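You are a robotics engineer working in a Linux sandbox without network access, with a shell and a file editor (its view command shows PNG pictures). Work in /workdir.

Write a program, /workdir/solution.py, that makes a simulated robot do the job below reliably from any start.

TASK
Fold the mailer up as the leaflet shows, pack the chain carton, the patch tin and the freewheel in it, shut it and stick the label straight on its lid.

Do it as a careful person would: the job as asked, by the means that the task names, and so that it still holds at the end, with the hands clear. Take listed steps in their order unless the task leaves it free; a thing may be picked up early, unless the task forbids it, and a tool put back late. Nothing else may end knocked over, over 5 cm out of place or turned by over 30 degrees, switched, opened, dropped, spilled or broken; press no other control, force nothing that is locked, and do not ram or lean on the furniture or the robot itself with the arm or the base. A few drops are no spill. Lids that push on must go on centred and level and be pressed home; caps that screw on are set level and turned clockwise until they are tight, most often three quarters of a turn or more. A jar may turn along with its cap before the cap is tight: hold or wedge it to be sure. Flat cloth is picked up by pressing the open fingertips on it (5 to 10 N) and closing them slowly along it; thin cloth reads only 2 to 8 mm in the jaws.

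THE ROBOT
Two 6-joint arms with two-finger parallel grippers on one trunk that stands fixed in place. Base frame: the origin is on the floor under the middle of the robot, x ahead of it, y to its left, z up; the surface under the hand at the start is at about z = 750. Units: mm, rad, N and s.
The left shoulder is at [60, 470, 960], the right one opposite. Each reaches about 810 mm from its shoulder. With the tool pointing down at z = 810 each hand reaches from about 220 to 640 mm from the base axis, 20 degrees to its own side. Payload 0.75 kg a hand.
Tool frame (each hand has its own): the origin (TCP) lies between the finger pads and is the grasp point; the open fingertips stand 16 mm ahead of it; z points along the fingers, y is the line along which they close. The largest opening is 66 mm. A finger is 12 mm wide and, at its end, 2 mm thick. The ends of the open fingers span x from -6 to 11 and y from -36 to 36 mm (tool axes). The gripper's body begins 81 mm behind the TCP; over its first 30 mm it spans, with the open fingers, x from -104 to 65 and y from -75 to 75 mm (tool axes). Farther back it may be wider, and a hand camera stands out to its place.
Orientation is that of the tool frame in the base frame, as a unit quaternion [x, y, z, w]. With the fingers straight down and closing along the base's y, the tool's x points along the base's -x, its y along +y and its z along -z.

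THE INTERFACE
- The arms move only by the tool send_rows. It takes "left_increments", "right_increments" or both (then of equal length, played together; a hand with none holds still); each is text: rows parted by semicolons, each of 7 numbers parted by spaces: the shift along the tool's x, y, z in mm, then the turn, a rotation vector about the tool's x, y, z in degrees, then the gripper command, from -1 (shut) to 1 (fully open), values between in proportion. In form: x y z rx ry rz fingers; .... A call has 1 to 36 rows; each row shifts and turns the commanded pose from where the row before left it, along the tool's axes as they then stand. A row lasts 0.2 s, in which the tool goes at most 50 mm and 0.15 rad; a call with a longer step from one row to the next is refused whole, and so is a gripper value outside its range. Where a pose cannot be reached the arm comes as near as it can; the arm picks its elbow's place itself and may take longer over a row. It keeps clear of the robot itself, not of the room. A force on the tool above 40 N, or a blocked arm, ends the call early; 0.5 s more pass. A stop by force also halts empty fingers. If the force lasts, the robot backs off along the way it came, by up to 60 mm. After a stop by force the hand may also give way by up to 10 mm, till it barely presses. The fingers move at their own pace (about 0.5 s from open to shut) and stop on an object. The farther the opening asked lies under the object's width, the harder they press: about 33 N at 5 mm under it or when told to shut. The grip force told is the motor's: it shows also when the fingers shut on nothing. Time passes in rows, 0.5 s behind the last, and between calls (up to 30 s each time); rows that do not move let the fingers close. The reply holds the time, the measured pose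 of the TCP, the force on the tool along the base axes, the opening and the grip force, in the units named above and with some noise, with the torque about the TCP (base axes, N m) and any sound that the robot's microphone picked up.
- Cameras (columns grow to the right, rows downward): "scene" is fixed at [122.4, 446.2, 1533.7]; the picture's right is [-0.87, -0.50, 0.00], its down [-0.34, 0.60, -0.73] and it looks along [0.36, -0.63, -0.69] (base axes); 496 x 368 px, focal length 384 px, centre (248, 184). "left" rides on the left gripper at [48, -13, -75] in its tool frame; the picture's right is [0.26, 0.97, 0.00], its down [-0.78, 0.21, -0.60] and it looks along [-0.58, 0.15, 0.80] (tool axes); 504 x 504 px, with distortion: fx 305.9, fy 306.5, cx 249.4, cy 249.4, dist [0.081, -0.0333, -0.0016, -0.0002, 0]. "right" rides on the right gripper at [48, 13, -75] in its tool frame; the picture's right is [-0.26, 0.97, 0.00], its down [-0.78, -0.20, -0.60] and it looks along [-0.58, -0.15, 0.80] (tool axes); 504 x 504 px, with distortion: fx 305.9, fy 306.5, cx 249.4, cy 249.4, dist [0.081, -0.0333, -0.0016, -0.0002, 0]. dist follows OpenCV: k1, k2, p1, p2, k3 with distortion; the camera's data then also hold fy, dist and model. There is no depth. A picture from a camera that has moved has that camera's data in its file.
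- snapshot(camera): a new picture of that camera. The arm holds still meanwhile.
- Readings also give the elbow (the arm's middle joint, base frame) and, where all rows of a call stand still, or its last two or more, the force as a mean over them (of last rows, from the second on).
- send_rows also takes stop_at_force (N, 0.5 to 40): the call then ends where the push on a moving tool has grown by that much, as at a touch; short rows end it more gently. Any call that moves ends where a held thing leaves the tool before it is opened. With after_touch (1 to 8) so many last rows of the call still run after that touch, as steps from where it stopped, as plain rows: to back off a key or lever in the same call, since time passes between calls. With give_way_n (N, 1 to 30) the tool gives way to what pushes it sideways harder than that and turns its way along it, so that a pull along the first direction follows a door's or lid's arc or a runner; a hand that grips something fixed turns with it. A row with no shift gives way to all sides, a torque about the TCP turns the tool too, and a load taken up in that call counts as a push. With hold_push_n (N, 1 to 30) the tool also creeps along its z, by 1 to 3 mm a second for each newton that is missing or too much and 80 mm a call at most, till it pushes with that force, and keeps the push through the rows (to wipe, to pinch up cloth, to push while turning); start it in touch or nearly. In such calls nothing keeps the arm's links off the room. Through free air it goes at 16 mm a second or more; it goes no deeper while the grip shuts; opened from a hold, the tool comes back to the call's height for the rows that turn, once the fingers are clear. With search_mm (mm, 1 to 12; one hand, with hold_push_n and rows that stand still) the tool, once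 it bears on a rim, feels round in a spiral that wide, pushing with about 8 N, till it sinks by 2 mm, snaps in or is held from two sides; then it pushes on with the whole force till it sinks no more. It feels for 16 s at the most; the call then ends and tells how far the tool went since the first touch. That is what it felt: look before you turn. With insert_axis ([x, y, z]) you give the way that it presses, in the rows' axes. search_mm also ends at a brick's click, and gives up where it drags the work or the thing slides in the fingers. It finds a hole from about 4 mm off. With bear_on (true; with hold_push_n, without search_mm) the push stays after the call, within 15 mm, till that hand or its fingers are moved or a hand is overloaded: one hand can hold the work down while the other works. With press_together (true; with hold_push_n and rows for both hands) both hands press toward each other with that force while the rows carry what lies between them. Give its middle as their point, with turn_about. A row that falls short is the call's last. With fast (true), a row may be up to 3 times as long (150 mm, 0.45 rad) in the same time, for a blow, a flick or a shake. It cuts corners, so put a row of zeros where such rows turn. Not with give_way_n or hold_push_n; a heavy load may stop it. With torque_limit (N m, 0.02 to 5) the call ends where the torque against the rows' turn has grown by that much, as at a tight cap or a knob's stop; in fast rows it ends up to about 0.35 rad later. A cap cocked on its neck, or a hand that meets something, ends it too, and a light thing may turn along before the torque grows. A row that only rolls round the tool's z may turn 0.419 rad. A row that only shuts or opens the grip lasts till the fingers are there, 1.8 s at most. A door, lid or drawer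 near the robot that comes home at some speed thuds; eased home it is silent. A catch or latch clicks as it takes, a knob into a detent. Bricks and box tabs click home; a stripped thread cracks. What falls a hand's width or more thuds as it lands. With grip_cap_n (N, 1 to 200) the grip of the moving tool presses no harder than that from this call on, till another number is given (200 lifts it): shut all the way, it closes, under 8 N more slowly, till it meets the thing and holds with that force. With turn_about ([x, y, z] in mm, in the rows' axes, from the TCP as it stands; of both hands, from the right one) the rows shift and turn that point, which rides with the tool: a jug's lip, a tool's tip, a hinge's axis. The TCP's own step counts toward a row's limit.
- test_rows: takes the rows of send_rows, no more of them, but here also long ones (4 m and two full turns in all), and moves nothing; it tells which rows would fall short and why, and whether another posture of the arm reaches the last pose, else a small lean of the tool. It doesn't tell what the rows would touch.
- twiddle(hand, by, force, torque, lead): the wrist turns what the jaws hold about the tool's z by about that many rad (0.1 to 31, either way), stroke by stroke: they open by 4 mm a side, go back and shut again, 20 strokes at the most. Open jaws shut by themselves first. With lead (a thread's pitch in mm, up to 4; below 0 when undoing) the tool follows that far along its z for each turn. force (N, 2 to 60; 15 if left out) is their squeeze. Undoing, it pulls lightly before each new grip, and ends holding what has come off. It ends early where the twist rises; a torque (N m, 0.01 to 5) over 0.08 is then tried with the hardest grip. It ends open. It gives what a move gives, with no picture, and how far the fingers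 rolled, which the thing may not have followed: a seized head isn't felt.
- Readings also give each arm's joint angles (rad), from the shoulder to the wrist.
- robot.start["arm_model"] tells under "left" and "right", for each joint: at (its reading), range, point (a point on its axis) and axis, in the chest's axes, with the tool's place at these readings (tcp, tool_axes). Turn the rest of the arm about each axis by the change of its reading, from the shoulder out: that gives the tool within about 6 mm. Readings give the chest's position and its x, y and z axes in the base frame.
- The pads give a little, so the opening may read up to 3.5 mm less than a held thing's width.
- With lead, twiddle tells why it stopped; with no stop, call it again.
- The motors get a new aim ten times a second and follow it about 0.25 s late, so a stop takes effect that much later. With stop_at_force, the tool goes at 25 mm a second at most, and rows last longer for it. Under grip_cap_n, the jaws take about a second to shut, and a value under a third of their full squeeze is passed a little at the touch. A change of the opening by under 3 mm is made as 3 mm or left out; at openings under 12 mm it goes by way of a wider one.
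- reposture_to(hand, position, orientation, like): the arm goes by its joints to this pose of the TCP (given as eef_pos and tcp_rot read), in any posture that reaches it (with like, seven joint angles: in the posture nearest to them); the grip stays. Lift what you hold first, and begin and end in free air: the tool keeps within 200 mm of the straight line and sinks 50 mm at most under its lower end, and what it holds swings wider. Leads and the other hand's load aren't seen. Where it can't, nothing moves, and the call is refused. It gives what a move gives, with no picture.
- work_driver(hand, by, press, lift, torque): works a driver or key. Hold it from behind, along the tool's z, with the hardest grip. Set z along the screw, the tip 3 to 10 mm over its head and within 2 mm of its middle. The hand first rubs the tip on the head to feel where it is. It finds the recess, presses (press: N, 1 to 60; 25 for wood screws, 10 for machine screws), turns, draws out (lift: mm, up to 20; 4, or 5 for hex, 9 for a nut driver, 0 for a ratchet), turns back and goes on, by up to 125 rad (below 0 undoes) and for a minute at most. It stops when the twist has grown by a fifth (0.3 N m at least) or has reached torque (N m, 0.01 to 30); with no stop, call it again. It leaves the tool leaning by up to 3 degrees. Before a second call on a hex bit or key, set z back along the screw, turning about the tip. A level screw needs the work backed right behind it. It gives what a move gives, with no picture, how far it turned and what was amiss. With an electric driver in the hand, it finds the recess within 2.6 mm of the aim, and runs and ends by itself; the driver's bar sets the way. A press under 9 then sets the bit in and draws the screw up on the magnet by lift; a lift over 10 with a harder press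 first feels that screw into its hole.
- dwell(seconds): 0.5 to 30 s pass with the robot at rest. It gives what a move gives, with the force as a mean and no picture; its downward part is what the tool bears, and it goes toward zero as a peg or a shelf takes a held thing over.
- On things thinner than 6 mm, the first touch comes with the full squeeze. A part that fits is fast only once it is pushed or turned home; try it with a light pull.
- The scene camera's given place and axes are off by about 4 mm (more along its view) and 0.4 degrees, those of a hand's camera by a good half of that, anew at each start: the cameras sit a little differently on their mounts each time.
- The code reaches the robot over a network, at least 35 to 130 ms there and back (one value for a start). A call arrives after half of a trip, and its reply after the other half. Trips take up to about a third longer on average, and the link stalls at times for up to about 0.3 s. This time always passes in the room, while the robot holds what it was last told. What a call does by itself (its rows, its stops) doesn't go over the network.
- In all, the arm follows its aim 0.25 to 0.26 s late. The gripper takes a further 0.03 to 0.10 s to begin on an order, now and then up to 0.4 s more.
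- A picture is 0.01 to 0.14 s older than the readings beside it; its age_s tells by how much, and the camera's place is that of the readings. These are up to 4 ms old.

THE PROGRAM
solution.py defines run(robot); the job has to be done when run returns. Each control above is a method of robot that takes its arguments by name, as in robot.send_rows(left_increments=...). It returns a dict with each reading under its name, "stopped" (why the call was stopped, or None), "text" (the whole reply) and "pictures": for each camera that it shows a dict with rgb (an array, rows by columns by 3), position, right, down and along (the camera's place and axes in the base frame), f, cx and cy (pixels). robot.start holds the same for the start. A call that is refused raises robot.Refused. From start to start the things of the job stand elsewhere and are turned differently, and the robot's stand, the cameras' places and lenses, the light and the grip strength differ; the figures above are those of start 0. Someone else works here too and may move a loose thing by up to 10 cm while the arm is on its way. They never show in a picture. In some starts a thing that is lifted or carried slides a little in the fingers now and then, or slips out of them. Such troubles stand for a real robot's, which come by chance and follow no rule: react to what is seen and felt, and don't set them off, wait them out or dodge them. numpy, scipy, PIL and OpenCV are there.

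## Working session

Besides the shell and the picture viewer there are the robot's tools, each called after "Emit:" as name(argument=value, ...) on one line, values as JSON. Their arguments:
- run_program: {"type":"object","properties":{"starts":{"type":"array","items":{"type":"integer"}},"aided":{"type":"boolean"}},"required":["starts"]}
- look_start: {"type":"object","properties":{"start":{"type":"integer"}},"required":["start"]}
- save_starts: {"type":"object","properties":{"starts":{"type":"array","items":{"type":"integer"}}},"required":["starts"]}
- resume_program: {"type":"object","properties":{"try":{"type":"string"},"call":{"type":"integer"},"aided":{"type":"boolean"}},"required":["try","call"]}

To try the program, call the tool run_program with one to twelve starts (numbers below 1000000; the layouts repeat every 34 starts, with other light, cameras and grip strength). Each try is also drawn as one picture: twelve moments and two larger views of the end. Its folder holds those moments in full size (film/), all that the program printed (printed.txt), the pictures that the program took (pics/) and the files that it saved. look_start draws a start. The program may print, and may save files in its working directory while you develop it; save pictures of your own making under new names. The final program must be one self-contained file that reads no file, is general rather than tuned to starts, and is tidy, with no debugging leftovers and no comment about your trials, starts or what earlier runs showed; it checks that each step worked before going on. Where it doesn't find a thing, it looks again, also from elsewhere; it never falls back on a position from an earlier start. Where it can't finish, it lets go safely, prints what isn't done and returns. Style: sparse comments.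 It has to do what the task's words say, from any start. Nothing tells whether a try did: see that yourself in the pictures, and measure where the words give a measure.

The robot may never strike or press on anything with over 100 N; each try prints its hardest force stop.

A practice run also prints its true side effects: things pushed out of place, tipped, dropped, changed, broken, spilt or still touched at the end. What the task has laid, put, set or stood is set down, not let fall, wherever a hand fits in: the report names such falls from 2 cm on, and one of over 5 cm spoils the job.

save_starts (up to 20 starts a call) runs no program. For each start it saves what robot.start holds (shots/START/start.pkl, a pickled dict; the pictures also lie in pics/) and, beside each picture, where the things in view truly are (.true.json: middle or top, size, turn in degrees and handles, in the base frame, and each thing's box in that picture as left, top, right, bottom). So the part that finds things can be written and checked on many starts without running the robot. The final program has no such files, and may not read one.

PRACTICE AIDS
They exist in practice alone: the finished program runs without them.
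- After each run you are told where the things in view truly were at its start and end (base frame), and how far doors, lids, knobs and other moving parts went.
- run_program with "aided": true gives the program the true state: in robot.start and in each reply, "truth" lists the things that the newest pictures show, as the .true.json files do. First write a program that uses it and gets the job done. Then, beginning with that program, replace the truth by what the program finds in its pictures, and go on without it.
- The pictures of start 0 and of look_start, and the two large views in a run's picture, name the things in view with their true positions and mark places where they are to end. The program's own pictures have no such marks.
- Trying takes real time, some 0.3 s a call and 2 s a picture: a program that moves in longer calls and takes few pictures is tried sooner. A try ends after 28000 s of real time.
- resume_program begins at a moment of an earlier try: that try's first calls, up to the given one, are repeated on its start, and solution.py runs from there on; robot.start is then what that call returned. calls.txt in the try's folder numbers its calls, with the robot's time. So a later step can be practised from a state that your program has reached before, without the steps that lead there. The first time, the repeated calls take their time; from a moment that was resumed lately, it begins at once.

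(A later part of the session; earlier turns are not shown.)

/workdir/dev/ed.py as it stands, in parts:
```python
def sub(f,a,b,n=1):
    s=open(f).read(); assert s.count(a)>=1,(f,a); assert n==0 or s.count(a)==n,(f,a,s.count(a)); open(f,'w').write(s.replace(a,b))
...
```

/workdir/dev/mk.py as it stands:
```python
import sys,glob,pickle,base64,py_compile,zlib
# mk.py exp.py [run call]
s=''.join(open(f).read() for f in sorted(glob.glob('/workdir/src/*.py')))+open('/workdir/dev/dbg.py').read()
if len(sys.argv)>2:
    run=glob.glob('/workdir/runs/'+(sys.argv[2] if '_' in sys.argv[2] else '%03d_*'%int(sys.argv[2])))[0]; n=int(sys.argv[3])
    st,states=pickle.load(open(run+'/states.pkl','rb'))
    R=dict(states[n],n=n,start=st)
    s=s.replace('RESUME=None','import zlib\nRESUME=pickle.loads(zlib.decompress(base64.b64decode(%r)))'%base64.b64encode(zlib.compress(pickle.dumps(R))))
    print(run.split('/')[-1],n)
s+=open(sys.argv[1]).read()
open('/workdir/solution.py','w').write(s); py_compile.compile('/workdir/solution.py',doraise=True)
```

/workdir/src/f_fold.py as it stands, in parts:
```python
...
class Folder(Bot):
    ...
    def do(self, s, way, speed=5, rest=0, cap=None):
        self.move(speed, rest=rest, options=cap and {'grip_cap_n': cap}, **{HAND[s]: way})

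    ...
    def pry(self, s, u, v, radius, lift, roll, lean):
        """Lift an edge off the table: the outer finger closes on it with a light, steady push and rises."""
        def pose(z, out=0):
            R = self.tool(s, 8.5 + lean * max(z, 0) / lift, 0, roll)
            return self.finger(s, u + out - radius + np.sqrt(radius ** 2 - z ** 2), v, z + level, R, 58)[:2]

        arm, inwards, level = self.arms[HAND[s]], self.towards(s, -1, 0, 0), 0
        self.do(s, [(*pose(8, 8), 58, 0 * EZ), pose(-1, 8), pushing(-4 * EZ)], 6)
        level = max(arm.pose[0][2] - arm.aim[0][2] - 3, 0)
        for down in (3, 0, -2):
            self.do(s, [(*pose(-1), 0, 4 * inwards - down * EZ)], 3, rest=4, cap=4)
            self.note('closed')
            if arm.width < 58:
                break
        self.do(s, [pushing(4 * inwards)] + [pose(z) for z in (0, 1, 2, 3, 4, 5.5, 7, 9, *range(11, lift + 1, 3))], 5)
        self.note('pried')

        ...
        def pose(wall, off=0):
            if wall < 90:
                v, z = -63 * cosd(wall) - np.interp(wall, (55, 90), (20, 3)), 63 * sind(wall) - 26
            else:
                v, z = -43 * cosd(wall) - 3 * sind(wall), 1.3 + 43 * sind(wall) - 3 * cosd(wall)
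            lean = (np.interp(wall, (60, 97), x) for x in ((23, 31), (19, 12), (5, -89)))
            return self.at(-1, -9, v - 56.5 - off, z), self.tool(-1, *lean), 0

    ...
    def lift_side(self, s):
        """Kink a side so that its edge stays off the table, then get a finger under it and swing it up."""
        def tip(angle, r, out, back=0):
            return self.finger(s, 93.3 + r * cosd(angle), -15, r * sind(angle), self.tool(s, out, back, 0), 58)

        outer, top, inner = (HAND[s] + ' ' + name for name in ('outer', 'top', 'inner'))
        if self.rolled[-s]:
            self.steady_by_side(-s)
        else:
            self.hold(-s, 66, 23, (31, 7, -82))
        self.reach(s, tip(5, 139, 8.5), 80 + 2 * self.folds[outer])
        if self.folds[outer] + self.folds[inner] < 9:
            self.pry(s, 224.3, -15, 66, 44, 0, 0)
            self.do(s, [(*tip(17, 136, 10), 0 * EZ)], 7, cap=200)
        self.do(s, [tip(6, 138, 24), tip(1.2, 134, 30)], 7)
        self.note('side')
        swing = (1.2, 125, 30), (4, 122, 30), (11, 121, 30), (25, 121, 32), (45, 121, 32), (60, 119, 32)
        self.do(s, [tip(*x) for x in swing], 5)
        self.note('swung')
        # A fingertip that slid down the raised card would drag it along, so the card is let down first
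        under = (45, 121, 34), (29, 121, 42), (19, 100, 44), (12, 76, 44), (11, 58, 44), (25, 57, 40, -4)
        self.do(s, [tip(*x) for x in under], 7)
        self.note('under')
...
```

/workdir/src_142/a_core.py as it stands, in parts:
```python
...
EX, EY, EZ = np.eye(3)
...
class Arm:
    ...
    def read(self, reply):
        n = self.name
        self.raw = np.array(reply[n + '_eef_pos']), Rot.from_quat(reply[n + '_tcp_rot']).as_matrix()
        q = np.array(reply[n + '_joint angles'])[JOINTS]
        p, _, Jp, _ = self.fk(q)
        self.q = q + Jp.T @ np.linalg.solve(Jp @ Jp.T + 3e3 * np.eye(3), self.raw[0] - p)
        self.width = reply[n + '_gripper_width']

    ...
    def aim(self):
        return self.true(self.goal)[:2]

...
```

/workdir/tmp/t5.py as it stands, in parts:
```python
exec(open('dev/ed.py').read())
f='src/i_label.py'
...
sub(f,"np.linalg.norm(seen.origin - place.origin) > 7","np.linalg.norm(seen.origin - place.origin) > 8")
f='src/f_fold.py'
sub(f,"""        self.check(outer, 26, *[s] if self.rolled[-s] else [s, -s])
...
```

```bash
cd /workdir && cat runs/148_start339/notes.txt | cut -c1-260; sed -n 220,232p runs/144_start340/calls.txt; grep -n "closed\|pried\|!!" runs/144_start340/notes.txt | cut -c1-200 | sed -n 10,40p
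```

```text
!! t 471.4
!! t 488.7 184
184 over l [ 10.7 -16.2  28.7] e[1.7 2.3 7.2] F[-3 -3 11] w0 r [56.3 27.2  6.1] e[1.3 1.2 1.1] F[ 2  1 17] w0 [354 -26 751 y-93 t0] FW148 LBE102 LFE-34 RBE102 stops so far: 1, the hardest at 40 N
189 == t498 v2 s0.19 err [ 0.5 -1.  -0.5]  | [354 -26 751 y-93 t0] LFE-6 RBE102 RFE-14 stops so far: 1, the hardest at 40 N
END 189 498.4 [354 -26 751 y-93 t0] LFE-6 RBE102 RFE-14
220 644.6 s send_rows
221 644.7 s snapshot
222 644.8 s snapshot
223 646.6 s snapshot
224 652.4 s send_rows
225 654.5 s send_rows
226 658.7 s send_rows
227 660.3 s send_rows
228 662.9 s send_rows
229 668.3 s send_rows
230 669.6 s send_rows
231 671.2 s send_rows
232 677.6 s send_rows
31:163 pried l [-115.3  -75.3   23.3] e[-5.8  1.2 -3.9] F[-12  -1  -4] w58 [356 -35 752 y-90 t0] LFE21 RBE102 
32:166 closed l [-119.5  -75.1    3.9] e[-4.8  1.5  0.7] F[-17  -5  12] w54 [356 -36 752 y-90 t0] LFE4 RBE102 
33:167 pried l [-114.5  -75.1   27.6] e[-4.1  1.4 -3.8] F[-3  5  0] w56 [356 -36 752 y-90 t0] LFE25 RBE102 
35:172 closed l [-113.   -78.4    4.4] e[ 1.8 -1.9  1.2] F[-9 -6  3] w38 [356 -36 752 y-90 t0] LFE39 RBE102 
36:173 pried l [-105.2  -78.1   31. ] e[0. 0. 0.] F[ 0 -3  0] w6 [356 -35 752 y-89 t0] LFE69 RBE102 stopped in row 14 (left hand): the held thing left the tool; the comma
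46:228 closed r [200.5 -15.    5.4] e[4.9 0.  2.1] F[ 18 -13  24] w61 [359 -37 751 y-91 t0] FW88 LBE102 LFE90 RFE91 stops so far: 1, the hardest at 40 N
47:229 pried r [173.2 -13.   50.1] e[-5.6  2.1  1.8] F[ 0 -1 -5] w36 [359 -37 751 y-91 t0] FW88 LBE102 LFE90 RFE91 stops so far: 1, the hardest at 40 N
54:!! 252 lift_side (1,): the right outer has sprung back
57:268 closed r [203.3 -13.8   5.4] e[7.7 1.3 2.1] F[18 -8 20] w59 [362 -39 751 y-91 t0] FW88 LBE102 LFE90 RFE91 stops so far: 1, the hardest at 40 N
58:269 pried r [174.1 -15.2  49.2] e[-4.8 -0.1  0.9] F[ 2 -1 -6] w46 [362 -38 751 y-91 t0] FW88 LBE102 LFE90 RFE91 RIW3 RWT-2 stops so far: 1, the hardest at 40 N
65:!! 292 lift_side (1,): the right outer has sprung back
106:392 closed l [-202.   -14.7    4. ] e[-6.4  0.4  0.8] F[-19 -10  17] w54 [357 -33 751 y-89 t0] FW88 RBE90 RFE90 RIW91 ROW90 RWT90 stops so far: 1, the hardest at 40 N
107:393 pried l [-180.5  -12.5   48.5] e[-1.7  2.5  0.2] F[-11  -2   0] w54 [358 -34 751 y-89 t0] FW88 LFE89 LIW31 LWT14 RBE90 RFE90 RIW91 ROW90 RWT90 stops so far: 1, the hardest at 40 N
```

```bash
cd /workdir && cat > dev/e64.py <<'EOF'
QUIET=()
@guarded
def run(b,robot,V):
    s=1
    b.lift_side(s)
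EOF
sed -n 42,56p runs/144_start340/notes.txt | cut -c1-200; python dev/mk.py dev/e64.py 144_start340 223
```

```text
207 ear over l [-61.1 -40.6  34.7] e[-7.5  5.5  0.2] F[-3  3 -3] w4 [360 -37 752 y-91 t0] FW84 LFE151 RBE102 RFE-25 stops so far: 1, the hardest at 40 N
212 == t597 v2 s0.19 err [ 0.  -1.5 -0.3]  | [360 -37 752 y-91 t0] FW89 LFE90 RBE102 RFE-25 stops so far: 1, the hardest at 40 N
218 ear over r [ 53.3 -44.3  35.2] e[-0.4  1.7  0.7] F[-7  6 -6] w4 [359 -37 752 y-91 t0] FW84 LBE102 LFE90 RFE153 stops so far: 1, the hardest at 40 N
223 == t644 v2 s0.20 err [ 0.  -1.5 -0.3]  | [358 -36 751 y-91 t0] FW88 LFE90 RBE102 RFE91 stops so far: 1, the hardest at 40 N
228 closed r [200.5 -15.    5.4] e[4.9 0.  2.1] F[ 18 -13  24] w61 [359 -37 751 y-91 t0] FW88 LBE102 LFE90 RFE91 stops so far: 1, the hardest at 40 N
229 pried r [173.2 -13.   50.1] e[-5.6  2.1  1.8] F[ 0 -1 -5] w36 [359 -37 751 y-91 t0] FW88 LBE102 LFE90 RFE91 stops so far: 1, the hardest at 40 N
231 side r [201.8 -13.6  16.1] e[-0.3  1.4 -1.2] F[-2  2  2] w58 [359 -37 751 y-91 t0] FW88 LBE102 LFE90 stops so far: 1, the hardest at 40 N
232 swung r [127.1 -12.6 118.4] e[-1.1  2.4 -0.1] F[ 2 -2 -6] w58 [360 -37 751 y-91 t0] FW88 LBE102 LFE90 RFE91 stops so far: 1, the hardest at 40 N
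233 under r [123.6 -12.3  40.8] e[ 0.8  3.4 -1.9] F[-3  5 -6] w58 [360 -37 751 y-91 t0] LBE102 LFE90 RBE102 RFE91 stops so far: 1, the hardest at 40 N
234 side r [ 57.4 -14.3  63.5] e[ 1.1  2.4 -1.6] F[ 8 -3  2] w58 [360 -37 751 y-91 t0] FW88 LBE102 LFE90 RBE102 RFE99 stops so far: 1, the hardest at 40 N
244 == t707 v4 s0.19 err [-0.5 -1.5 -0.5] RI+5 | [361 -38 752 y-91 t0] FW88 LFE90 RBE102 RFE91 stops so far: 1, the hardest at 40 N
252 == t716 v4 s0.19 err [-0.5 -1.  -0.5] RI+5 | [361 -38 752 y-91 t0] FW88 LFE90 RBE102 RFE91 stops so far: 1, the hardest at 40 N
!! 252 lift_side (1,): the right outer has sprung back
Trying again: the right outer has sprung back.
263 == t730 v4 s0.19 err [-0.5 -1.  -0.8]  | [361 -38 752 y-91 t0] LFE90 RBE102 RFE91 stops so far: 1, the hardest at 40 N
144_start340 223
```

Emit:
resume_program(try="144_start340", call=223, aided=true)

```text
start 340: the program ran to its end; ended at 720 s after 31 calls; force stops 1, the hardest at 40 N; side effects: none; picture: runs/149_start340/film.png
truly, at the start (base frame, mm): mailer middle [431.0, -256.0, 751.0], turned -90.0 degrees; chain carton middle [341.0, 152.0, 759.0], turned -83.0 degrees; mailer inside top [435.0, -256.0, 753.0], turned -90.0 degrees; patch tin middle [535.0, 88.0, 758.0], turned 38.0 degrees; freewheel middle [519.0, -25.0, 758.0], turned 11.0 degrees; label middle [598.0, -476.0, 825.0], turned -91.0 degrees; mailer left inner wall middle [431.0, -62.0, 751.0], turned to 0.0 degrees (shut 90.0, open 0.0); mailer left wall top middle [431.0, -96.0, 751.0], turned to 0.0 degrees (shut 90.0, open 0.0); mailer right wall top middle [432.0, -416.0, 751.0], turned to 0.0 degrees (shut 90.0, open 0.0); mailer right outer wall middle [432.0, -381.0, 751.0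], turned to -0.0 degrees (shut 90.0, open 0.0); mailer right inner wall middle [432.0, -450.0, 751.0], turned to 0.0 degrees (shut 90.0, open 0.0); mailer left front ear middle [345.0, -141.0, 751.0], turned to -0.0 degrees (shut 90.0, open 0.0); mailer left outer wall middle [431.0, -131.0, 751.0], turned to -0.0 degrees (shut 90.0, open 0.0); mailer right front ear middle [345.0, -371.0, 751.0], turned to -0.0 degrees (shut 90.0, open 0.0); mailer right back ear middle [518.0, -371.0, 751.0], turned to 0.0 degrees (shut 90.0, open 0.0); mailer front wall middle [344.0, -256.0, 751.0], turned to 0.0 degrees (shut 90.0, open 0.0)
truly, at the end (base frame, mm): mailer middle [362.0, -36.0, 752.0], turned -90.0 degrees; chain carton middle [596.0, 257.0, 759.0], turned -180.0 degrees; mailer inside top [366.0, -36.0, 753.0], turned -90.0 degrees; patch tin middle [516.0, 166.0, 758.0], turned 43.0 degrees; freewheel middle [387.0, 246.0, 758.0], turned 24.0 degrees; label middle [598.0, -476.0, 825.0], turned -91.0 degrees; mailer right inner wall middle [361.0, -230.0, 758.0], turned to 12.7 degrees (shut 90.0, open 0.0); mailer right wall top middle [361.0, -196.0, 752.0], turned to -1.6 degrees (shut 90.0, open 0.0); mailer left inner wall middle [363.0, 158.0, 752.0], turned to -0.0 degrees (shut 90.0, open 0.0); mailer right front ear middle [329.0, -125.0, 782.0], turned to 91.4 degrees (shut 90.0, open 0.0); mailer right outer wall middle [362.0, -161.0, 752.0], turned to 0.2 degrees (shut 90.0, open 0.0); mailer left wall top middle [363.0, 123.0, 752.0], turned to -0.1 degrees (shut 90.0, open 0.0); mailer right back ear middle [448.0, -122.0, 776.0], turned to 101.8 degrees (shut 90.0, open 0.0); mailer left outer wall middle [363.0, 89.0, 752.0], turned to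 0.1 degrees (shut 90.0, open 0.0); mailer left front ear middle [330.0, 54.0, 782.0], turned to 89.7 degrees (shut 90.0, open 0.0); mailer front wall middle [305.0, -36.0, 783.0], turned to 88.3 degrees (shut 90.0, open 0.0)
truly, parts that move: mailer left inner wall turns from 90 (shut) to 0 (open) degrees: 0 at the start, 0 to 0.1 on the way, -0 at the end; mailer left wall top turns from 90 (shut) to 0 (open) degrees: 0 at the start, -0.1 to 0 on the way, -0.1 at the end; mailer right wall top turns from 90 (shut) to 0 (open) degrees: 0 at the start, -1.7 to 0 on the way, -1.6 at the end; mailer right outer wall turns from 90 (shut) to 0 (open) degrees: -0 at the start, -0 to 1.2 on the way, 0.2 at the end; mailer right inner wall turns from 90 (shut) to 0 (open) degrees: 0 at the start, -0.4 to 12.7 on the way, 12.7 at the end; mailer left front ear turns from 90 (shut) to 0 (open) degrees: -0 at the start, -49.1 to 150.8 on the way, 89.7 at the end; mailer left outer wall turns from 90 (shut) to 0 (open) degrees: -0 at the start, -0 to 0.6 on the way, 0.1 at the end; mailer right front ear turns from 90 (shut) to 0 (open) degrees: -0 at the start, -47.8 to 153.4 on the way, 91.4 at the end
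FAILED 254 the right outer has sprung back ['lift_side', 'check']
END 254 719.0 [362 -36 752 y-90 t0] FW88 LFE90 RBE102 RFE91 RIW13 RWT-2
```

```bash
cd /workdir && cat runs/149_start340/notes.txt | cut -c1-220
```

```text
228 closed r [200.6 -16.    5.4] e[ 5.  -1.   2.1] F[ 18 -13  23] w62 [360 -38 751 y-91 t0] FW88 LBE102 LFE90 RFE91 stops so far: 1, the hardest at 40 N
229 closed r [198.8 -15.9   5.7] e[ 3.2 -0.9  2.4] F[ 19 -15  22] w66 [360 -38 751 y-91 t0] FW88 LBE102 LFE90 RFE91 stops so far: 1, the hardest at 40 N
230 closed r [198.7 -15.8   5.7] e[ 3.1 -0.8  2.4] F[ 17 -13  23] w66 [360 -38 751 y-91 t0] FW88 LBE102 LFE90 RFE91 stops so far: 1, the hardest at 40 N
231 pried r [174.7 -12.9  51.1] e[-4.1  2.2  2.8] F[-1  1 -6] w48 [360 -38 751 y-91 t0] FW88 LBE102 LFE90 RFE91 stops so far: 1, the hardest at 40 N
233 side r [203.  -13.9  18.3] e[0.8 1.1 1. ] F[ 3 -1  9] w58 [360 -38 751 y-91 t0] FW88 LBE102 LFE90 stops so far: 1, the hardest at 40 N
234 swung r [128.5 -13.3 116.3] e[ 0.2  1.7 -2.1] F[ 1 -1 -6] w58 [362 -36 751 y-90 t0] FW88 LBE102 LFE90 RFE91 RWT-2 stops so far: 1, the hardest at 40 N
235 under r [124.1 -13.   41.3] e[ 1.3  2.7 -1.4] F[-4  6 -5] w58 [362 -36 751 y-90 t0] FW88 LBE102 LFE90 RFE91 RIW13 RWT-2 stops so far: 1, the hardest at 40 N
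236 side r [ 58.4 -14.5  63.1] e[ 2.   2.2 -1.9] F[ 9 -4  2] w58 [362 -36 751 y-90 t0] FW88 LBE102 LFE90 RBE102 RFE98 stops so far: 1, the hardest at 40 N
246 == t711 v4 s0.20 err [ 0.  -2.  -0.8] RI-7 | [362 -36 752 y-90 t0] FW88 LFE90 RBE102 RFE91 RIW13 RWT-2 stops so far: 1, the hardest at 40 N
254 == t719 v4 s0.20 err [ 0.  -2.  -0.8] RI-7 | [362 -36 752 y-90 t0] FW88 LFE90 RBE102 RFE91 RIW13 RWT-2 stops so far: 1, the hardest at 40 N
FAILED 254 the right outer has sprung back ['lift_side', 'check']
END 254 719.0 [362 -36 752 y-90 t0] FW88 LFE90 RBE102 RFE91 RIW13 RWT-2
```

```bash
cd /workdir && cat dev/prystat.py; python dev/prystat.py 'runs/144*' 2>&1 | tail -40; sed -n 56,75p runs/144_start340/notes.txt | cut -c1-180
```

```text
import glob,re,sys,collections
rows=[]
for f in sorted(sum((glob.glob('runs/%s/notes.txt'%a) for a in sys.argv[1:]),[])):
    L=open(f,errors='ignore').read().split('\n')
    for a,b in zip(L,L[1:]):
        m=re.match(r'(\d+) closed ([lr]) \[(.*?)\] e\[(.*?)\] F\[(.*?)\] w(\d+)',a); n=re.match(r'\d+ pried [lr] .*? w(\d+)',b)
        if not(m and n): continue
        p,e,F=([float(x) for x in m[i].split()] for i in (3,4,5)); S=m[2].upper()
        g=lambda k,l:int((re.search(S+k+r'(-?\d+)',l) or [0,0])[1])
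        if abs(p[0])>160: kind='side'; ang=g('IW',b)+g('WT',b)+g('OW',b)
        else: kind='ear'; k='BE' if p[1]>0 else 'FE'; ang=g(k,b); kind+='2' if g(k,a)>3 else '1'
        rows.append((kind,S,int(m[6]),ang,p[2],e[2],F[2],abs(e[0]),f.split('/')[1],m[1]))
for kind in('side','ear1','ear2'):
    R=[r for r in rows if r[0]==kind]; print(kind,len(R),'fails',sum(r[3]<15 for r in R))
    c=collections.Counter((r[2],r[3]<15) for r in R); print('  ',' '.join('w%d:%d/%d'%(w,c[w,True],c[w,True]+c[w,False]) for w in sorted({r[2] for r in R})))
    for r in R:
        if r[3]<15: print('    ',r)
side 0 fails 0
   
ear1 0 fails 0
   
ear2 0 fails 0
   
263 == t730 v4 s0.19 err [-0.5 -1.  -0.8]  | [361 -38 752 y-91 t0] LFE90 RBE102 RFE91 stops so far: 1, the hardest at 40 N
268 closed r [203.3 -13.8   5.4] e[7.7 1.3 2.1] F[18 -8 20] w59 [362 -39 751 y-91 t0] FW88 LBE102 LFE90 RFE91 stops so far: 1, the hardest at 40 N
269 pried r [174.1 -15.2  49.2] e[-4.8 -0.1  0.9] F[ 2 -1 -6] w46 [362 -38 751 y-91 t0] FW88 LBE102 LFE90 RFE91 RIW3 RWT-2 stops so far: 1, the hardest at 40 N
271 side r [202.6 -14.4  16.6] e[ 0.5  0.6 -0.7] F[3 0 9] w58 [362 -38 751 y-91 t0] FW88 LBE102 LFE90 RIW2 RWT-2 stops so far: 1, the hardest at 40 N
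272 swung r [130.7 -14.4 115.8] e[ 2.5  0.6 -2.6] F[ 2 -3 -6] w59 [362 -37 751 y-91 t0] FW88 LBE102 LFE90 RFE91 RIW48 ROW28 RWT14 stops so far: 1, the hardest at 40 N
273 under r [122.9 -14.6  40.8] e[ 0.2  1.1 -2. ] F[-4  7 -6] w58 [362 -37 751 y-91 t0] LBE102 LFE90 RBE102 RFE91 RIW19 ROW6 stops so far: 1, the hardest at 40 N
274 side r [ 58.  -15.6  63.6] e[ 1.6  1.1 -1.4] F[ 6 -3  2] w58 [362 -37 751 y-91 t0] FW88 LBE102 LFE90 RBE102 RFE97 ROW6 stops so far: 1, the hardest at 40 N
284 == t794 v4 s0.21 err [ 0.  -1.5 -0.5] RI-14 | [362 -37 752 y-91 t0] FW88 LFE90 RBE102 RFE91 RIW19 ROW6 stops so far: 1, the hardest at 40 N
292 == t802 v4 s0.21 err [-0.5 -1.5 -0.5] RI-14 | [362 -37 752 y-91 t0] FW88 LFE90 RBE102 RFE91 RIW19 ROW6 stops so far: 1, the hardest at 40 N
!! 292 lift_side (1,): the right outer has sprung back
Trying again: the right outer has sprung back.
303 == t817 v4 s0.21 err [-0.5 -1.5 -0.5] RI-9 | [362 -37 752 y-91 t0] FW88 LFE90 RBE102 RFE91 RIW19 ROW6 stops so far: 1, the hardest at 40 N
310 survey {'patch': (514, 170, 43), 'freew': (384, 250, 0), 'chain': (592, 262, 1)}
314 side r [200.9 -14.4  17. ] e[-1.3  0.6 -0.3] F[-2  2  3] w58 [363 -40 751 y-91 t0] FW88 LBE102 LFE90 RFE91 RIW19 ROW6 stops so far: 1, the hardest at 40 N
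315 swung r [128.1 -13.6 115.6] e[-0.1  1.4 -2.9] F[ 1 -1 -7] w58 [363 -40 751 y-91 t0] FW88 LBE102 LFE90 RFE91 RIW38 ROW40 RWT9 stops so far: 1, the hardest at 40 N
316 under r [122.7 -14.2  38.5] e[-0.1  1.5 -4.2] F[-3  7 -7] w58 [363 -40 751 y-91 t0] LBE102 LFE90 RBE102 RFE91 RIW22 ROW28 stops so far: 1, the hardest at 40 N
317 side r [ 66.4 -12.2  61.2] e[10.1  4.5 -3.8] F[21 -9  7] w60 [364 -40 751 y-91 t0] FW88 LBE102 LFE90 RFE111 RIW22 ROW91 stops so far: 1, the hardest at 40 N
323 == t880 v2 s0.19 err [-1.  -1.  -0.5] RI-16 | [365 -40 752 y-91 t0] FW88 LFE90 RBE102 RFE91 RIW22 ROW48 stops so far: 1, the hardest at 40 N
339 == t918 v2 s0.18 err [-1.  -2.  -0.1] RI-16 | [356 -32 752 y-90 t0] LBE102 LFE90 RBE102 RFE91 RIW22 ROW47 stops so far: 1, the hardest at 40 N
339 centred r [220.1  -8.3 169.8] e[-0.6 -1.9  4.8] F[-1 -1  4] w66 [356 -32 752 y-90 t0] LBE102 LFE90 RBE102 RFE91 RIW22 ROW47 stops so far: 1, the hardest at 40 N
```

```bash
cd /workdir && python dev/prystat.py '1[234]*' 2>&1 | tail -60 | cut -c1-220; grep -h "closed . \[ *-\?[12][0-9][0-9]\." runs/144_*/notes.txt runs/13[7-9]_*/notes.txt | awk '{print}' | grep -E "\[ *-?(19|20)[0-9]\." | cut -c1-90
```

```text
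side 99 fails 12
   w43:0/1 w45:0/1 w47:0/2 w48:0/3 w49:2/9 w50:1/4 w51:1/11 w52:2/20 w53:2/14 w54:0/13 w55:0/8 w56:0/7 w57:0/2 w59:1/1 w60:1/1 w61:1/1 w66:1/1
     ('side', 'R', 49, -5, 3.4, 0.1, 21.0, 6.9, '121_start232', '206')
     ('side', 'R', 52, -5, 4.4, 1.1, 19.0, 7.0, '121_start236', '246')
     ('side', 'R', 52, -5, 4.8, 1.5, 19.0, 8.0, '123_start256', '206')
     ('side', 'R', 51, -5, 5.0, 1.7, 18.0, 8.8, '123_start258', '240')
     ('side', 'R', 60, 0, 4.6, 1.3, 16.0, 5.9, '123_start265', '205')
     ('side', 'R', 49, -5, 3.4, 0.2, 16.0, 7.3, '132_start268', '208')
     ('side', 'R', 50, -6, 3.8, 0.5, 14.0, 7.3, '132_start271', '193')
     ('side', 'R', 53, -5, 3.7, 0.4, 13.0, 7.3, '137_start312', '210')
     ('side', 'R', 53, -4, 4.1, 0.8, 18.0, 7.0, '144_start331', '212')
     ('side', 'R', 61, 0, 5.4, 2.1, 24.0, 4.9, '144_start340', '228')
     ('side', 'R', 59, 1, 5.4, 2.1, 20.0, 7.7, '144_start340', '268')
     ('side', 'R', 66, 0, 5.7, 2.4, 23.0, 3.1, '149_start340', '230')
ear1 155 fails 4
   w48:2/6 w49:0/9 w50:1/13 w51:1/32 w52:0/24 w53:0/13 w54:0/26 w55:0/8 w56:0/12 w57:0/4 w58:0/5 w59:0/2 w60:0/1
     ('ear1', 'R', 48, 4, 3.8, 0.6, 5.0, 6.2, '121_start232', '110')
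     ('ear1', 'R', 51, 9, 3.9, 0.7, 6.0, 5.4, '121_start237', '110')
     ('ear1', 'R', 48, 7, 3.5, 0.4, 6.0, 6.5, '123_start262', '106')
     ('ear1', 'R', 50, 8, 3.7, 0.5, 6.0, 6.4, '123_start266', '110')
ear2 154 fails 0
   w36:0/1 w38:0/1 w44:0/1 w46:0/1 w47:0/2 w48:0/20 w49:0/31 w50:0/19 w51:0/10 w52:0/22 w53:0/14 w54:0/11 w55:0/8 w56:0/7 w57:0/2 w58:0/2 w64:0/1 w66:0/1
193 closed r [197.2 -12.8   4. ] e[1.6 2.2 0.7] F[13 -7 10] w52 [351 -31 751 y-90 t0] FW89
257 closed l [-197.7  -13.9    4.2] e[-2.1  1.2  0.9] F[-16  -7  10] w54 [358 -31 751 y-88
202 closed r [200.4 -15.2   3.5] e[ 4.8 -0.2  0.2] F[18 -8 14] w51 [355 -23 751 y-93 t0] F
266 closed l [-196.3  -14.4    3.3] e[-0.7  0.6  0. ] F[-11  -4   6] w49 [354 -27 751 y-90
212 closed r [202.6 -14.6   4.1] e[7.  0.4 0.8] F[ 19 -11  18] w53 [361 -30 751 y-87 t0] F
280 closed l [-197.2  -14.4    4.4] e[-1.6  0.6  1.1] F[-14  -6  13] w53 [356 -29 751 y-88
207 closed r [199.6 -14.    3.8] e[4.  1.1 0.6] F[14 -7 10] w49 [347 -32 751 y-87 t0] FW88
271 closed l [-197.9  -15.2    3.6] e[-2.3 -0.2  0.3] F[-16  -7  12] w50 [347 -34 752 y-86
205 closed r [203.7 -15.2   3.6] e[ 8.1 -0.2  0.4] F[23 -8 15] w49 [347 -28 751 y-91 t0] F
280 closed l [-196.6  -15.1    3.7] e[-1.  -0.   0.4] F[-12  -7   9] w48 [340 -14 751 y-94
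207 closed r [197.6 -14.4   3.8] e[2.  0.6 0.5] F[13 -7 10] w51 [344 -31 751 y-87 t0] FW88
271 closed l [-201.2  -14.4    4. ] e[-5.6  0.6  0.7] F[-23 -10  16] w54 [343 -33 751 y-87
200 closed r [202.1 -14.2   4.5] e[6.5 0.8 1.2] F[22 -8 20] w52 [332 -33 751 y-90 t0] FW88
264 closed l [-197.2  -13.9    4.2] e[-1.6  1.1  0.9] F[-13  -6  10] w53 [339 -34 751 y-88
208 closed r [201.1 -13.9   4. ] e[5.5 1.1 0.7] F[ 21 -10  18] w54 [360 -27 751 y-91 t0] F
272 closed l [-197.2  -14.3    3.9] e[-1.5  0.7  0.6] F[-13  -8   8] w49 [364 -29 751 y-90
208 closed r [199.2 -14.5   4.5] e[3.6 0.5 1.2] F[16 -7 15] w56 [327 -25 751 y-91 t0] FW88
272 closed l [-195.5  -14.3    3.6] e[0.1 0.7 0.3] F[-12  -4   9] w49 [325 -25 751 y-88 t0
251 closed r [203.7 -15.    4.5] e[ 8.1 -0.   1.2] F[ 18 -11  25] w52 [353 -36 751 y-90 t0
315 closed l [-200.1  -13.8    4.2] e[-4.5  1.3  0.9] F[-17  -6  15] w52 [352 -35 751 y-88
234 closed r [199.5 -14.    3.8] e[3.9 1.  0.5] F[11 -4  6] w49 [357 -29 751 y-93 t0] FW76
228 closed r [200.5 -15.    5.4] e[4.9 0.  2.1] F[ 18 -13  24] w61 [359 -37 751 y-91 t0] F
268 closed r [203.3 -13.8   5.4] e[7.7 1.3 2.1] F[18 -8 20] w59 [362 -39 751 y-91 t0] FW88
392 closed l [-202.   -14.7    4. ] e[-6.4  0.4  0.8] F[-19 -10  17] w54 [357 -33 751 y-89
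315 closed r [197.3 -13.7   4.7] e[1.7 1.3 1.4] F[13 -7 12] w52 [355 -24 751 y-90 t0] FW89
400 closed l [-198.8  -12.5    4.2] e[-3.1  2.5  0.9] F[-14  -6   8] w53 [348 -29 751 y-91
206 closed r [200.4 -14.6   4.5] e[4.8 0.4 1.2] F[ 17 -10  15] w55 [352 -28 751 y-90 t0] F
269 closed l [-195.8  -14.4    4. ] e[-0.2  0.6  0.8] F[-8 -2  8] w52 [357 -31 751 y-88 t0
210 closed r [202.9 -14.5   3.7] e[7.3 0.5 0.4] F[ 19 -10  13] w53 [351 -34 751 y-89 t0] F
277 closed l [-198.1  -13.7    4.2] e[-2.4  1.4  0.9] F[-15  -7   9] w53 [355 -35 751 y-88
```

```bash
cd /workdir && python - <<'EOF'
exec(open('dev/ed.py').read())
sub('src/f_fold.py','''        level = max(arm.pose[0][2] - arm.aim[0][2] - 3, 0)
        for down in (3, 0, -2):
            self.do(s, [(*pose(-1), 0, 4 * inwards - down * EZ)], 3, rest=4, cap=4)
''','''        # A finger that bears too hard on the table cannot close, and is eased
        for level in max(arm.pose[0][2] - arm.aim[0][2] - 3, 0) + np.arange(4):
            self.do(s, [(*pose(-1), 0, 4 * inwards - 3 * EZ)], 3, rest=4, cap=4)
''')
EOF
python dev/mk.py dev/e64.py 144_start340 223
```

```text
144_start340 223
```

Emit:
resume_program(try="144_start340", call=223, aided=true)

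```text
start 340: the program ran to its end; ended at 723 s after 32 calls; force stops 0; side effects: none; picture: runs/150_start340/film.png
truly, at the start (base frame, mm): mailer middle [431.0, -256.0, 751.0], turned -90.0 degrees; chain carton middle [341.0, 152.0, 759.0], turned -83.0 degrees; mailer inside top [435.0, -256.0, 753.0], turned -90.0 degrees; patch tin middle [535.0, 88.0, 758.0], turned 38.0 degrees; freewheel middle [519.0, -25.0, 758.0], turned 11.0 degrees; label middle [598.0, -476.0, 825.0], turned -91.0 degrees; mailer left inner wall middle [431.0, -62.0, 751.0], turned to 0.0 degrees (shut 90.0, open 0.0); mailer left wall top middle [431.0, -96.0, 751.0], turned to 0.0 degrees (shut 90.0, open 0.0); mailer right wall top middle [432.0, -416.0, 751.0], turned to 0.0 degrees (shut 90.0, open 0.0); mailer right outer wall middle [432.0, -381.0, 751.0], turned to -0.0 degrees (shut 90.0, open 0.0); mailer right inner wall middle [432.0, -450.0, 751.0], turned to 0.0 degrees (shut 90.0, open 0.0); mailer left front ear middle [345.0, -141.0, 751.0], turned to -0.0 degrees (shut 90.0, open 0.0); mailer left outer wall middle [431.0, -131.0, 751.0], turned to -0.0 degrees (shut 90.0, open 0.0); mailer right front ear middle [345.0, -371.0, 751.0], turned to -0.0 degrees (shut 90.0, open 0.0); mailer right back ear middle [518.0, -371.0, 751.0], turned to 0.0 degrees (shut 90.0, open 0.0); mailer front wall middle [344.0, -256.0, 751.0], turned to 0.0 degrees (shut 90.0, open 0.0)
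truly, at the end (base frame, mm): mailer middle [361.0, -37.0, 751.0], turned -91.0 degrees; chain carton middle [596.0, 257.0, 759.0], turned -180.0 degrees; mailer inside top [365.0, -37.0, 753.0], turned -91.0 degrees; patch tin middle [516.0, 166.0, 758.0], turned 43.0 degrees; freewheel middle [387.0, 246.0, 758.0], turned 24.0 degrees; label middle [598.0, -476.0, 825.0], turned -91.0 degrees; mailer right inner wall middle [357.0, -231.0, 757.0], turned to 11.8 degrees (shut 90.0, open 0.0); mailer right wall top middle [358.0, -197.0, 752.0], turned to -1.5 degrees (shut 90.0, open 0.0); mailer left inner wall middle [366.0, 157.0, 752.0], turned to -0.0 degrees (shut 90.0, open 0.0); mailer right front ear middle [327.0, -126.0, 782.0], turned to 91.4 degrees (shut 90.0, open 0.0); mailer right outer wall middle [358.0, -162.0, 752.0], turned to 0.2 degrees (shut 90.0, open 0.0); mailer left wall top middle [365.0, 123.0, 752.0], turned to -0.1 degrees (shut 90.0, open 0.0); mailer right back ear middle [446.0, -124.0, 776.0], turned to 101.8 degrees (shut 90.0, open 0.0); mailer left outer wall middle [364.0, 88.0, 752.0], turned to 0.2 degrees (shut 90.0, open 0.0); mailer left front ear middle [331.0, 54.0, 782.0], turned to 89.7 degrees (shut 90.0, open 0.0); mailer front wall middle [304.0, -36.0, 783.0], turned to 88.2 degrees (shut 90.0, open 0.0)
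truly, parts that move: mailer left inner wall turns from 90 (shut) to 0 (open) degrees: 0 at the start, 0 to 0 on the way, -0 at the end; mailer left wall top turns from 90 (shut) to 0 (open) degrees: 0 at the start, -0.1 to 0 on the way, -0.1 at the end; mailer right wall top turns from 90 (shut) to 0 (open) degrees: 0 at the start, -1.6 to 0 on the way, -1.5 at the end; mailer right outer wall turns from 90 (shut) to 0 (open) degrees: -0 at the start, -0 to 0.7 on the way, 0.2 at the end; mailer right inner wall turns from 90 (shut) to 0 (open) degrees: 0 at the start, -0.5 to 11.8 on the way, 11.8 at the end; mailer left front ear turns from 90 (shut) to 0 (open) degrees: -0 at the start, -0 to 89.8 on the way, 89.7 at the end; mailer left outer wall turns from 90 (shut) to 0 (open) degrees: -0 at the start, -0 to 0.4 on the way, 0.2 at the end; mailer right front ear turns from 90 (shut) to 0 (open) degrees: -0 at the start, -0 to 100.7 on the way, 91.4 at the end
FAILED 255 the right outer has sprung back ['lift_side', 'check']
END 255 721.8 [361 -37 751 y-91 t0] FW88 LFE90 RBE102 RFE91 RIW12
```

```bash
cd /workdir && cat runs/150_start340/notes.txt | cut -c1-180
```

```text
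228 closed r [200.6 -15.2   5.2] e[ 4.9 -0.2  1.9] F[18 -9 23] w61 [360 -37 751 y-91 t0] FW88 LBE102 LFE90 RFE91 stops so far: 1, the hardest at 40 N
229 closed r [196.3 -13.8   6.2] e[0.7 1.2 1.9] F[10 -7  4] w63 [360 -37 751 y-91 t0] FW88 LBE102 LFE90 RFE91 stops so far: 1, the hardest at 40 N
230 closed r [195.9 -13.4   6.3] e[0.3 1.6 1. ] F[ 9 -2  1] w64 [361 -37 751 y-91 t0] FW88 LBE102 LFE90 RFE91 stops so far: 1, the hardest at 40 N
231 closed r [196.  -13.2   6.2] e[ 0.4  1.8 -0.1] F[ 7 -1 -2] w64 [361 -37 751 y-91 t0] FW88 LBE102 LFE90 RFE91 stops so far: 1, the hardest at 40 N
232 pried r [175.4 -14.1  53.1] e[-3.4  0.9  1.8] F[-1  1 -5] w47 [361 -37 751 y-91 t0] FW88 LBE102 LFE90 RFE91 stops so far: 1, the hardest at 40 N
234 side r [202.9 -12.4  16.4] e[ 0.8  2.6 -0.9] F[-1  3  2] w58 [361 -37 751 y-91 t0] FW88 LBE102 LFE90 stops so far: 1, the hardest at 40 N
235 swung r [128.1 -11.3 118.1] e[-0.1  3.7 -0.3] F[ 1 -2 -5] w58 [361 -37 751 y-91 t0] FW88 LBE102 LFE90 RFE91 RWT-2 stops so far: 1, the hardest at 40 N
236 under r [124.6 -14.8  41. ] e[ 1.9  0.9 -1.8] F[-3  6 -5] w58 [361 -37 751 y-91 t0] FW88 LBE102 LFE90 RFE91 RIW12 RWT-2 stops so far: 1, the hardest at 40 N
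237 side r [ 57.9 -14.4  62.8] e[ 1.5  2.3 -2.2] F[ 8 -4  2] w58 [361 -37 751 y-91 t0] FW88 LBE102 LFE90 RBE102 RFE99 stops so far: 1, the hardest at 40 N
247 == t713 v4 s0.21 err [ 0.  -2.  -0.8] RI-6 | [361 -37 751 y-91 t0] FW88 LFE90 RBE102 RFE91 RIW12 stops so far: 1, the hardest at 40 N
255 == t721 v4 s0.20 err [ 0.5 -1.5 -0.8] RI-6 | [361 -37 751 y-91 t0] FW88 LFE90 RBE102 RFE91 RIW12 stops so far: 1, the hardest at 40 N
FAILED 255 the right outer has sprung back ['lift_side', 'check']
END 255 721.8 [361 -37 751 y-91 t0] FW88 LFE90 RBE102 RFE91 RIW12
```

```bash
cd /workdir && for r in 144_start33{0,1,2,3,4,5,6,7,8} 150_start340; do grep -h -A5 -E "closed r \[ *(19|20)[0-9]\." runs/$r/notes.txt | grep -E "pried|side r \[(19|20)|swung|under" | sed -E 's/stops so.*//; s/(FW|LBE|LFE|RBE|RFE)-?[0-9]+ ?//g' | cut -c1-130; echo; done
```

```text
203 pried r [181.2 -14.4  49.4] e[2.4 0.6 1.1] F[ 8 -3 -2] w50 [355 -23 751 y-93 t0] RIW31 RWT15 
205 side r [203.5 -16.   17.2] e[ 1.4 -1.  -0.1] F[-2  1  2] w58 [355 -23 751 y-93 t0] RIW10 
206 swung r [131.5 -14.6 117.3] e[ 3.3  0.4 -1.1] F[ 3 -1 -4] w58 [355 -23 751 y-93 t0] RIW25 ROW43 RWT11 
207 under r [125.8 -16.2  40.9] e[ 3.  -0.5 -1.9] F[-4  6 -6] w58 [355 -24 751 y-93 t0] RIW13 ROW28 RWT2 

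213 pried r [179.9 -13.5  50.6] e[1.1 1.5 2.3] F[ 9 -5  0] w44 [362 -29 751 y-87 t0] RIW-10 ROW55 RWT-49 
215 side r [201.9 -14.9  16.4] e[-0.3  0.1 -0.9] F[-2  1  3] w58 [361 -29 751 y-87 t0] ROW23 RWT-23 
216 swung r [129.3 -14.4 116.6] e[ 1.1  0.6 -1.8] F[ 2 -1 -6] w58 [361 -29 751 y-87 t0] RIW5 ROW60 RWT-4 
217 under r [124.  -16.1  40.8] e[ 1.2 -0.4 -1.9] F[-3  7 -7] w58 [361 -29 751 y-87 t0] RIW2 ROW41 RWT-12 

208 pried r [180.9 -14.1  49.9] e[2.  0.9 1.6] F[10 -5  1] w49 [347 -32 751 y-87 t0] RIW34 RWT13 
210 side r [201.4 -14.6  18. ] e[-0.8  0.4  0.7] F[-2  1  4] w58 [347 -32 751 y-87 t0] RIW12 
211 swung r [130.1 -14.2 116.3] e[ 1.9  0.8 -2.1] F[ 3 -1 -7] w58 [346 -32 751 y-88 t0] RIW27 ROW42 RWT10 
212 under r [125.  -15.2  39.3] e[ 2.3  0.5 -3.5] F[-3  8 -6] w58 [347 -32 751 y-88 t0] RIW15 ROW26 RWT2 

206 pried r [182.6 -16.1  51.3] e[ 3.8 -1.1  3. ] F[13 -5  3] w54 [347 -28 751 y-91 t0] RIW36 RWT10 
208 side r [201.8 -16.7  18.6] e[-0.3 -1.7  1.3] F[-2  0  3] w58 [347 -27 751 y-91 t0] RIW19 
209 swung r [130.  -15.7 117.7] e[ 1.8 -0.7 -0.7] F[ 3 -1 -5] w58 [347 -27 751 y-91 t0] RIW38 ROW38 RWT10 
210 under r [124.2 -16.6  41.1] e[ 1.5 -0.9 -1.6] F[-3  6 -7] w58 [348 -28 751 y-91 t0] RIW21 ROW28 RWT2 

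208 pried r [180.  -14.   49.4] e[1.2 1.1 1.1] F[ 8 -3 -2] w51 [344 -31 751 y-87 t0] RIW30 RWT15 
210 side r [202.7 -14.   17. ] e[ 0.5  1.  -0.3] F[-1  2  4] w58 [344 -31 751 y-87 t0] RIW10 
211 swung r [130.6 -13.4 117.2] e[ 2.4  1.6 -1.2] F[ 1 -1 -7] w58 [344 -31 751 y-87 t0] RIW24 ROW43 RWT12 
212 under r [125.  -14.9  40.9] e[ 2.3  0.8 -1.8] F[-2  8 -6] w58 [344 -31 751 y-87 t0] RIW13 ROW27 RWT4 

201 pried r [184.9 -15.8  48.6] e[ 6.1 -0.8  0.3] F[14 -6  2] w54 [332 -32 751 y-90 t0] RIW30 RWT12 
203 side r [203.2 -14.7  18.1] e[1.  0.3 0.8] F[-2  2  2] w58 [333 -31 751 y-90 t0] RIW16 
204 swung r [130.3 -16.2 116. ] e[ 2.1 -1.2 -2.4] F[ 3 -1 -6] w58 [333 -31 751 y-90 t0] RIW33 ROW40 RWT10 
205 under r [124.4 -16.7  40.2] e[ 1.7 -1.  -2.5] F[-4  7 -7] w58 [333 -31 751 y-90 t0] RIW18 ROW27 RWT2 

209 pried r [183.  -14.3  51.8] e[4.2 0.7 3.5] F[14 -7  6] w46 [361 -25 751 y-92 t0] RIW41 RWT6 
211 side r [202.1 -16.4  16.4] e[-0.  -1.4 -0.9] F[-2  2  4] w58 [361 -25 751 y-92 t0] RIW17 
212 swung r [130.2 -14.2 115.2] e[ 2.   0.8 -3.2] F[ 1  0 -7] w58 [361 -26 751 y-92 t0] RIW33 ROW40 RWT9 
213 under r [124.5 -16.6  39.6] e[ 1.8 -0.9 -3.1] F[-3  7 -7] w58 [361 -26 751 y-92 t0] RIW18 ROW26 RWT2 

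209 pried r [182.  -15.   48.6] e[ 3.2 -0.   0.3] F[12 -4  0] w55 [327 -25 751 y-91 t0] RIW32 RWT13 
211 side r [202.6 -16.3  17. ] e[ 0.4 -1.3 -0.3] F[-2  2  3] w58 [327 -25 751 y-91 t0] RIW11 
212 swung r [131.6 -14.6 114.8] e[ 3.4  0.4 -3.6] F[ 3  0 -6] w58 [327 -25 751 y-91 t0] RIW25 ROW44 RWT10 
213 under r [125.4 -16.1  39.6] e[ 2.6 -0.4 -3.1] F[-4  7 -7] w58 [327 -25 751 y-91 t0] RIW14 ROW28 RWT2 

252 pried r [184.6 -15.3  49.6] e[ 5.8 -0.3  1.3] F[13 -6  4] w56 [354 -36 751 y-90 t0] RIW32 RWT11 
254 side r [203.2 -15.2  17.4] e[ 1.  -0.2  0.1] F[-1  1  4] w58 [355 -34 751 y-90 t0] RIW15 
255 swung r [131.5 -14.5 116.5] e[ 3.3  0.5 -1.9] F[ 2 -1 -6] w58 [355 -34 751 y-90 t0] RIW33 ROW40 RWT10 
256 under r [125.4 -15.8  39. ] e[ 2.7 -0.1 -3.7] F[-3  6 -6] w58 [355 -34 751 y-90 t0] RIW18 ROW26 RWT2 

232 pried r [175.4 -14.1  53.1] e[-3.4  0.9  1.8] F[-1  1 -5] w47 [361 -37 751 y-91 t0] 
234 side r [202.9 -12.4  16.4] e[ 0.8  2.6 -0.9] F[-1  3  2] w58 [361 -37 751 y-91 t0] 
235 swung r [128.1 -11.3 118.1] e[-0.1  3.7 -0.3] F[ 1 -2 -5] w58 [361 -37 751 y-91 t0] RWT-2 
236 under r [124.6 -14.8  41. ] e[ 1.9  0.9 -1.8] F[-3  6 -5] w58 [361 -37 751 y-91 t0] RIW12 RWT-2 
```

```bash
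cd /workdir && python - <<'EOF'
exec(open('dev/ed.py').read())
sub('src/f_fold.py','''tip(17, 136, 10), 0 * EZ)], 7, cap=200)
        self.do(s, [tip(6, 138, 24), tip(1.2, 134, 30)], 7)''','''tip(17, 139, 10), 0 * EZ)], 7, cap=200)
        self.do(s, [tip(6, 142, 22), tip(1.2, 139, 27), tip(1.2, 134, 30)], 7)''')
sub('src/f_fold.py','''        for level in max(arm.pose[0][2] - arm.aim[0][2] - 3, 0) + np.arange(4):''','''        for level in max(arm.pose[0][2] - arm.aim[0][2] - 3, 0) + np.arange(2):''')
EOF
python dev/mk.py dev/e64.py 144_start340 223
```

```text
144_start340 223
```

Emit:
resume_program(try="144_start340", call=223, aided=true)

```text
start 340: the program ran to its end; ended at 719 s after 30 calls; force stops 0; side effects: none; picture: runs/151_start340/film.png
truly, at the start (base frame, mm): mailer middle [431.0, -256.0, 751.0], turned -90.0 degrees; chain carton middle [341.0, 152.0, 759.0], turned -83.0 degrees; mailer inside top [435.0, -256.0, 753.0], turned -90.0 degrees; patch tin middle [535.0, 88.0, 758.0], turned 38.0 degrees; freewheel middle [519.0, -25.0, 758.0], turned 11.0 degrees; label middle [598.0, -476.0, 825.0], turned -91.0 degrees; mailer left inner wall middle [431.0, -62.0, 751.0], turned to 0.0 degrees (shut 90.0, open 0.0); mailer left wall top middle [431.0, -96.0, 751.0], turned to 0.0 degrees (shut 90.0, open 0.0); mailer right wall top middle [432.0, -416.0, 751.0], turned to 0.0 degrees (shut 90.0, open 0.0); mailer right outer wall middle [432.0, -381.0, 751.0], turned to -0.0 degrees (shut 90.0, open 0.0); mailer right inner wall middle [432.0, -450.0, 751.0], turned to 0.0 degrees (shut 90.0, open 0.0); mailer left front ear middle [345.0, -141.0, 751.0], turned to -0.0 degrees (shut 90.0, open 0.0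); mailer left outer wall middle [431.0, -131.0, 751.0], turned to -0.0 degrees (shut 90.0, open 0.0); mailer right front ear middle [345.0, -371.0, 751.0], turned to -0.0 degrees (shut 90.0, open 0.0); mailer right back ear middle [518.0, -371.0, 751.0], turned to 0.0 degrees (shut 90.0, open 0.0); mailer front wall middle [344.0, -256.0, 751.0], turned to 0.0 degrees (shut 90.0, open 0.0)
truly, at the end (base frame, mm): mailer middle [361.0, -38.0, 752.0], turned -91.0 degrees; chain carton middle [596.0, 257.0, 759.0], turned -180.0 degrees; mailer inside top [365.0, -38.0, 753.0], turned -91.0 degrees; patch tin middle [516.0, 166.0, 758.0], turned 43.0 degrees; freewheel middle [387.0, 246.0, 758.0], turned 24.0 degrees; label middle [598.0, -476.0, 825.0], turned -91.0 degrees; mailer right inner wall middle [357.0, -232.0, 752.0], turned to 0.0 degrees (shut 90.0, open 0.0); mailer right wall top middle [358.0, -198.0, 752.0], turned to -0.3 degrees (shut 90.0, open 0.0); mailer left inner wall middle [365.0, 156.0, 752.0], turned to -0.0 degrees (shut 90.0, open 0.0); mailer right front ear middle [327.0, -126.0, 782.0], turned to 91.4 degrees (shut 90.0, open 0.0); mailer right outer wall middle [359.0, -163.0, 752.0], turned to 0.1 degrees (shut 90.0, open 0.0); mailer left wall top middle [364.0, 122.0, 752.0], turned to -0.1 degrees (shut 90.0, open 0.0); mailer right back ear middle [446.0, -124.0, 776.0], turned to 101.8 degrees (shut 90.0, open 0.0); mailer left outer wall middle [364.0, 87.0, 752.0], turned to 0.2 degrees (shut 90.0, open 0.0); mailer left front ear middle [331.0, 53.0, 782.0], turned to 89.7 degrees (shut 90.0, open 0.0); mailer front wall middle [304.0, -37.0, 783.0], turned to 88.3 degrees (shut 90.0, open 0.0)
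truly, parts that move: mailer left inner wall turns from 90 (shut) to 0 (open) degrees: 0 at the start, 0 to 0 on the way, -0 at the end; mailer left wall top turns from 90 (shut) to 0 (open) degrees: 0 at the start, -0.1 to 0 on the way, -0.1 at the end; mailer right wall top turns from 90 (shut) to 0 (open) degrees: 0 at the start, -0.7 to 0 on the way, -0.3 at the end; mailer right outer wall turns from 90 (shut) to 0 (open) degrees: -0 at the start, -0 to 0.7 on the way, 0.1 at the end; mailer right inner wall turns from 90 (shut) to 0 (open) degrees: 0 at the start, -0.3 to 0 on the way, 0 at the end; mailer left front ear turns from 90 (shut) to 0 (open) degrees: -0 at the start, -0 to 89.8 on the way, 89.7 at the end; mailer left outer wall turns from 90 (shut) to 0 (open) degrees: -0 at the start, -0 to 0.4 on the way, 0.2 at the end; mailer right front ear turns from 90 (shut) to 0 (open) degrees: -0 at the start, -0 to 101.1 on the way, 91.4 at the end
FAILED 253 the right outer has sprung back ['lift_side', 'check']
END 253 717.4 [361 -38 752 y-91 t0] FW88 LFE90 RBE102 RFE91
```

```bash
cd /workdir && cat runs/151_start340/notes.txt | cut -c1-180
```

```text
228 closed r [200.6 -15.1   5.2] e[ 4.9 -0.1  1.9] F[18 -9 27] w61 [360 -37 751 y-91 t0] FW88 LBE102 LFE90 RFE91 stops so far: 1, the hardest at 40 N
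229 closed r [199.  -15.    5.7] e[3.4 0.  1.4] F[14 -8 12] w64 [360 -37 751 y-91 t0] FW88 LBE102 LFE90 RFE91 stops so far: 1, the hardest at 40 N
230 pried r [175.2 -13.   50.5] e[-3.6  2.   1.2] F[ 1 -2 -6] w50 [361 -37 751 y-91 t0] FW88 LBE102 LFE90 RFE91 stops so far: 1, the hardest at 40 N
232 side r [204.6 -12.5  16.6] e[ 2.4  2.5 -0.7] F[2 0 5] w58 [361 -37 751 y-91 t0] FW88 LBE102 LFE90 stops so far: 1, the hardest at 40 N
233 swung r [129.6 -12.3 117.4] e[ 1.4  2.7 -1. ] F[ 1 -1 -6] w58 [361 -37 751 y-91 t0] FW88 LBE102 LFE90 RFE91 stops so far: 1, the hardest at 40 N
234 under r [123.9 -11.9  40.4] e[ 1.2  3.8 -2.3] F[-4  7 -6] w58 [361 -37 751 y-91 t0] FW88 LBE102 LFE90 RFE91 stops so far: 1, the hardest at 40 N
235 side r [ 57.5 -13.6  63.6] e[ 1.1  3.  -1.4] F[ 8 -4  3] w58 [361 -37 751 y-91 t0] FW88 LBE102 LFE90 RBE102 RFE100 stops so far: 1, the hardest at 40 N
245 == t709 v4 s0.19 err [ 0.  -1.5 -0.5]  | [361 -38 752 y-91 t0] FW88 LFE90 RBE102 RFE91 stops so far: 1, the hardest at 40 N
253 == t717 v4 s0.19 err [ 0.5 -1.  -0.5]  | [361 -38 752 y-91 t0] FW88 LFE90 RBE102 RFE91 stops so far: 1, the hardest at 40 N
FAILED 253 the right outer has sprung back ['lift_side', 'check']
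END 253 717.4 [361 -38 752 y-91 t0] FW88 LFE90 RBE102 RFE91
```

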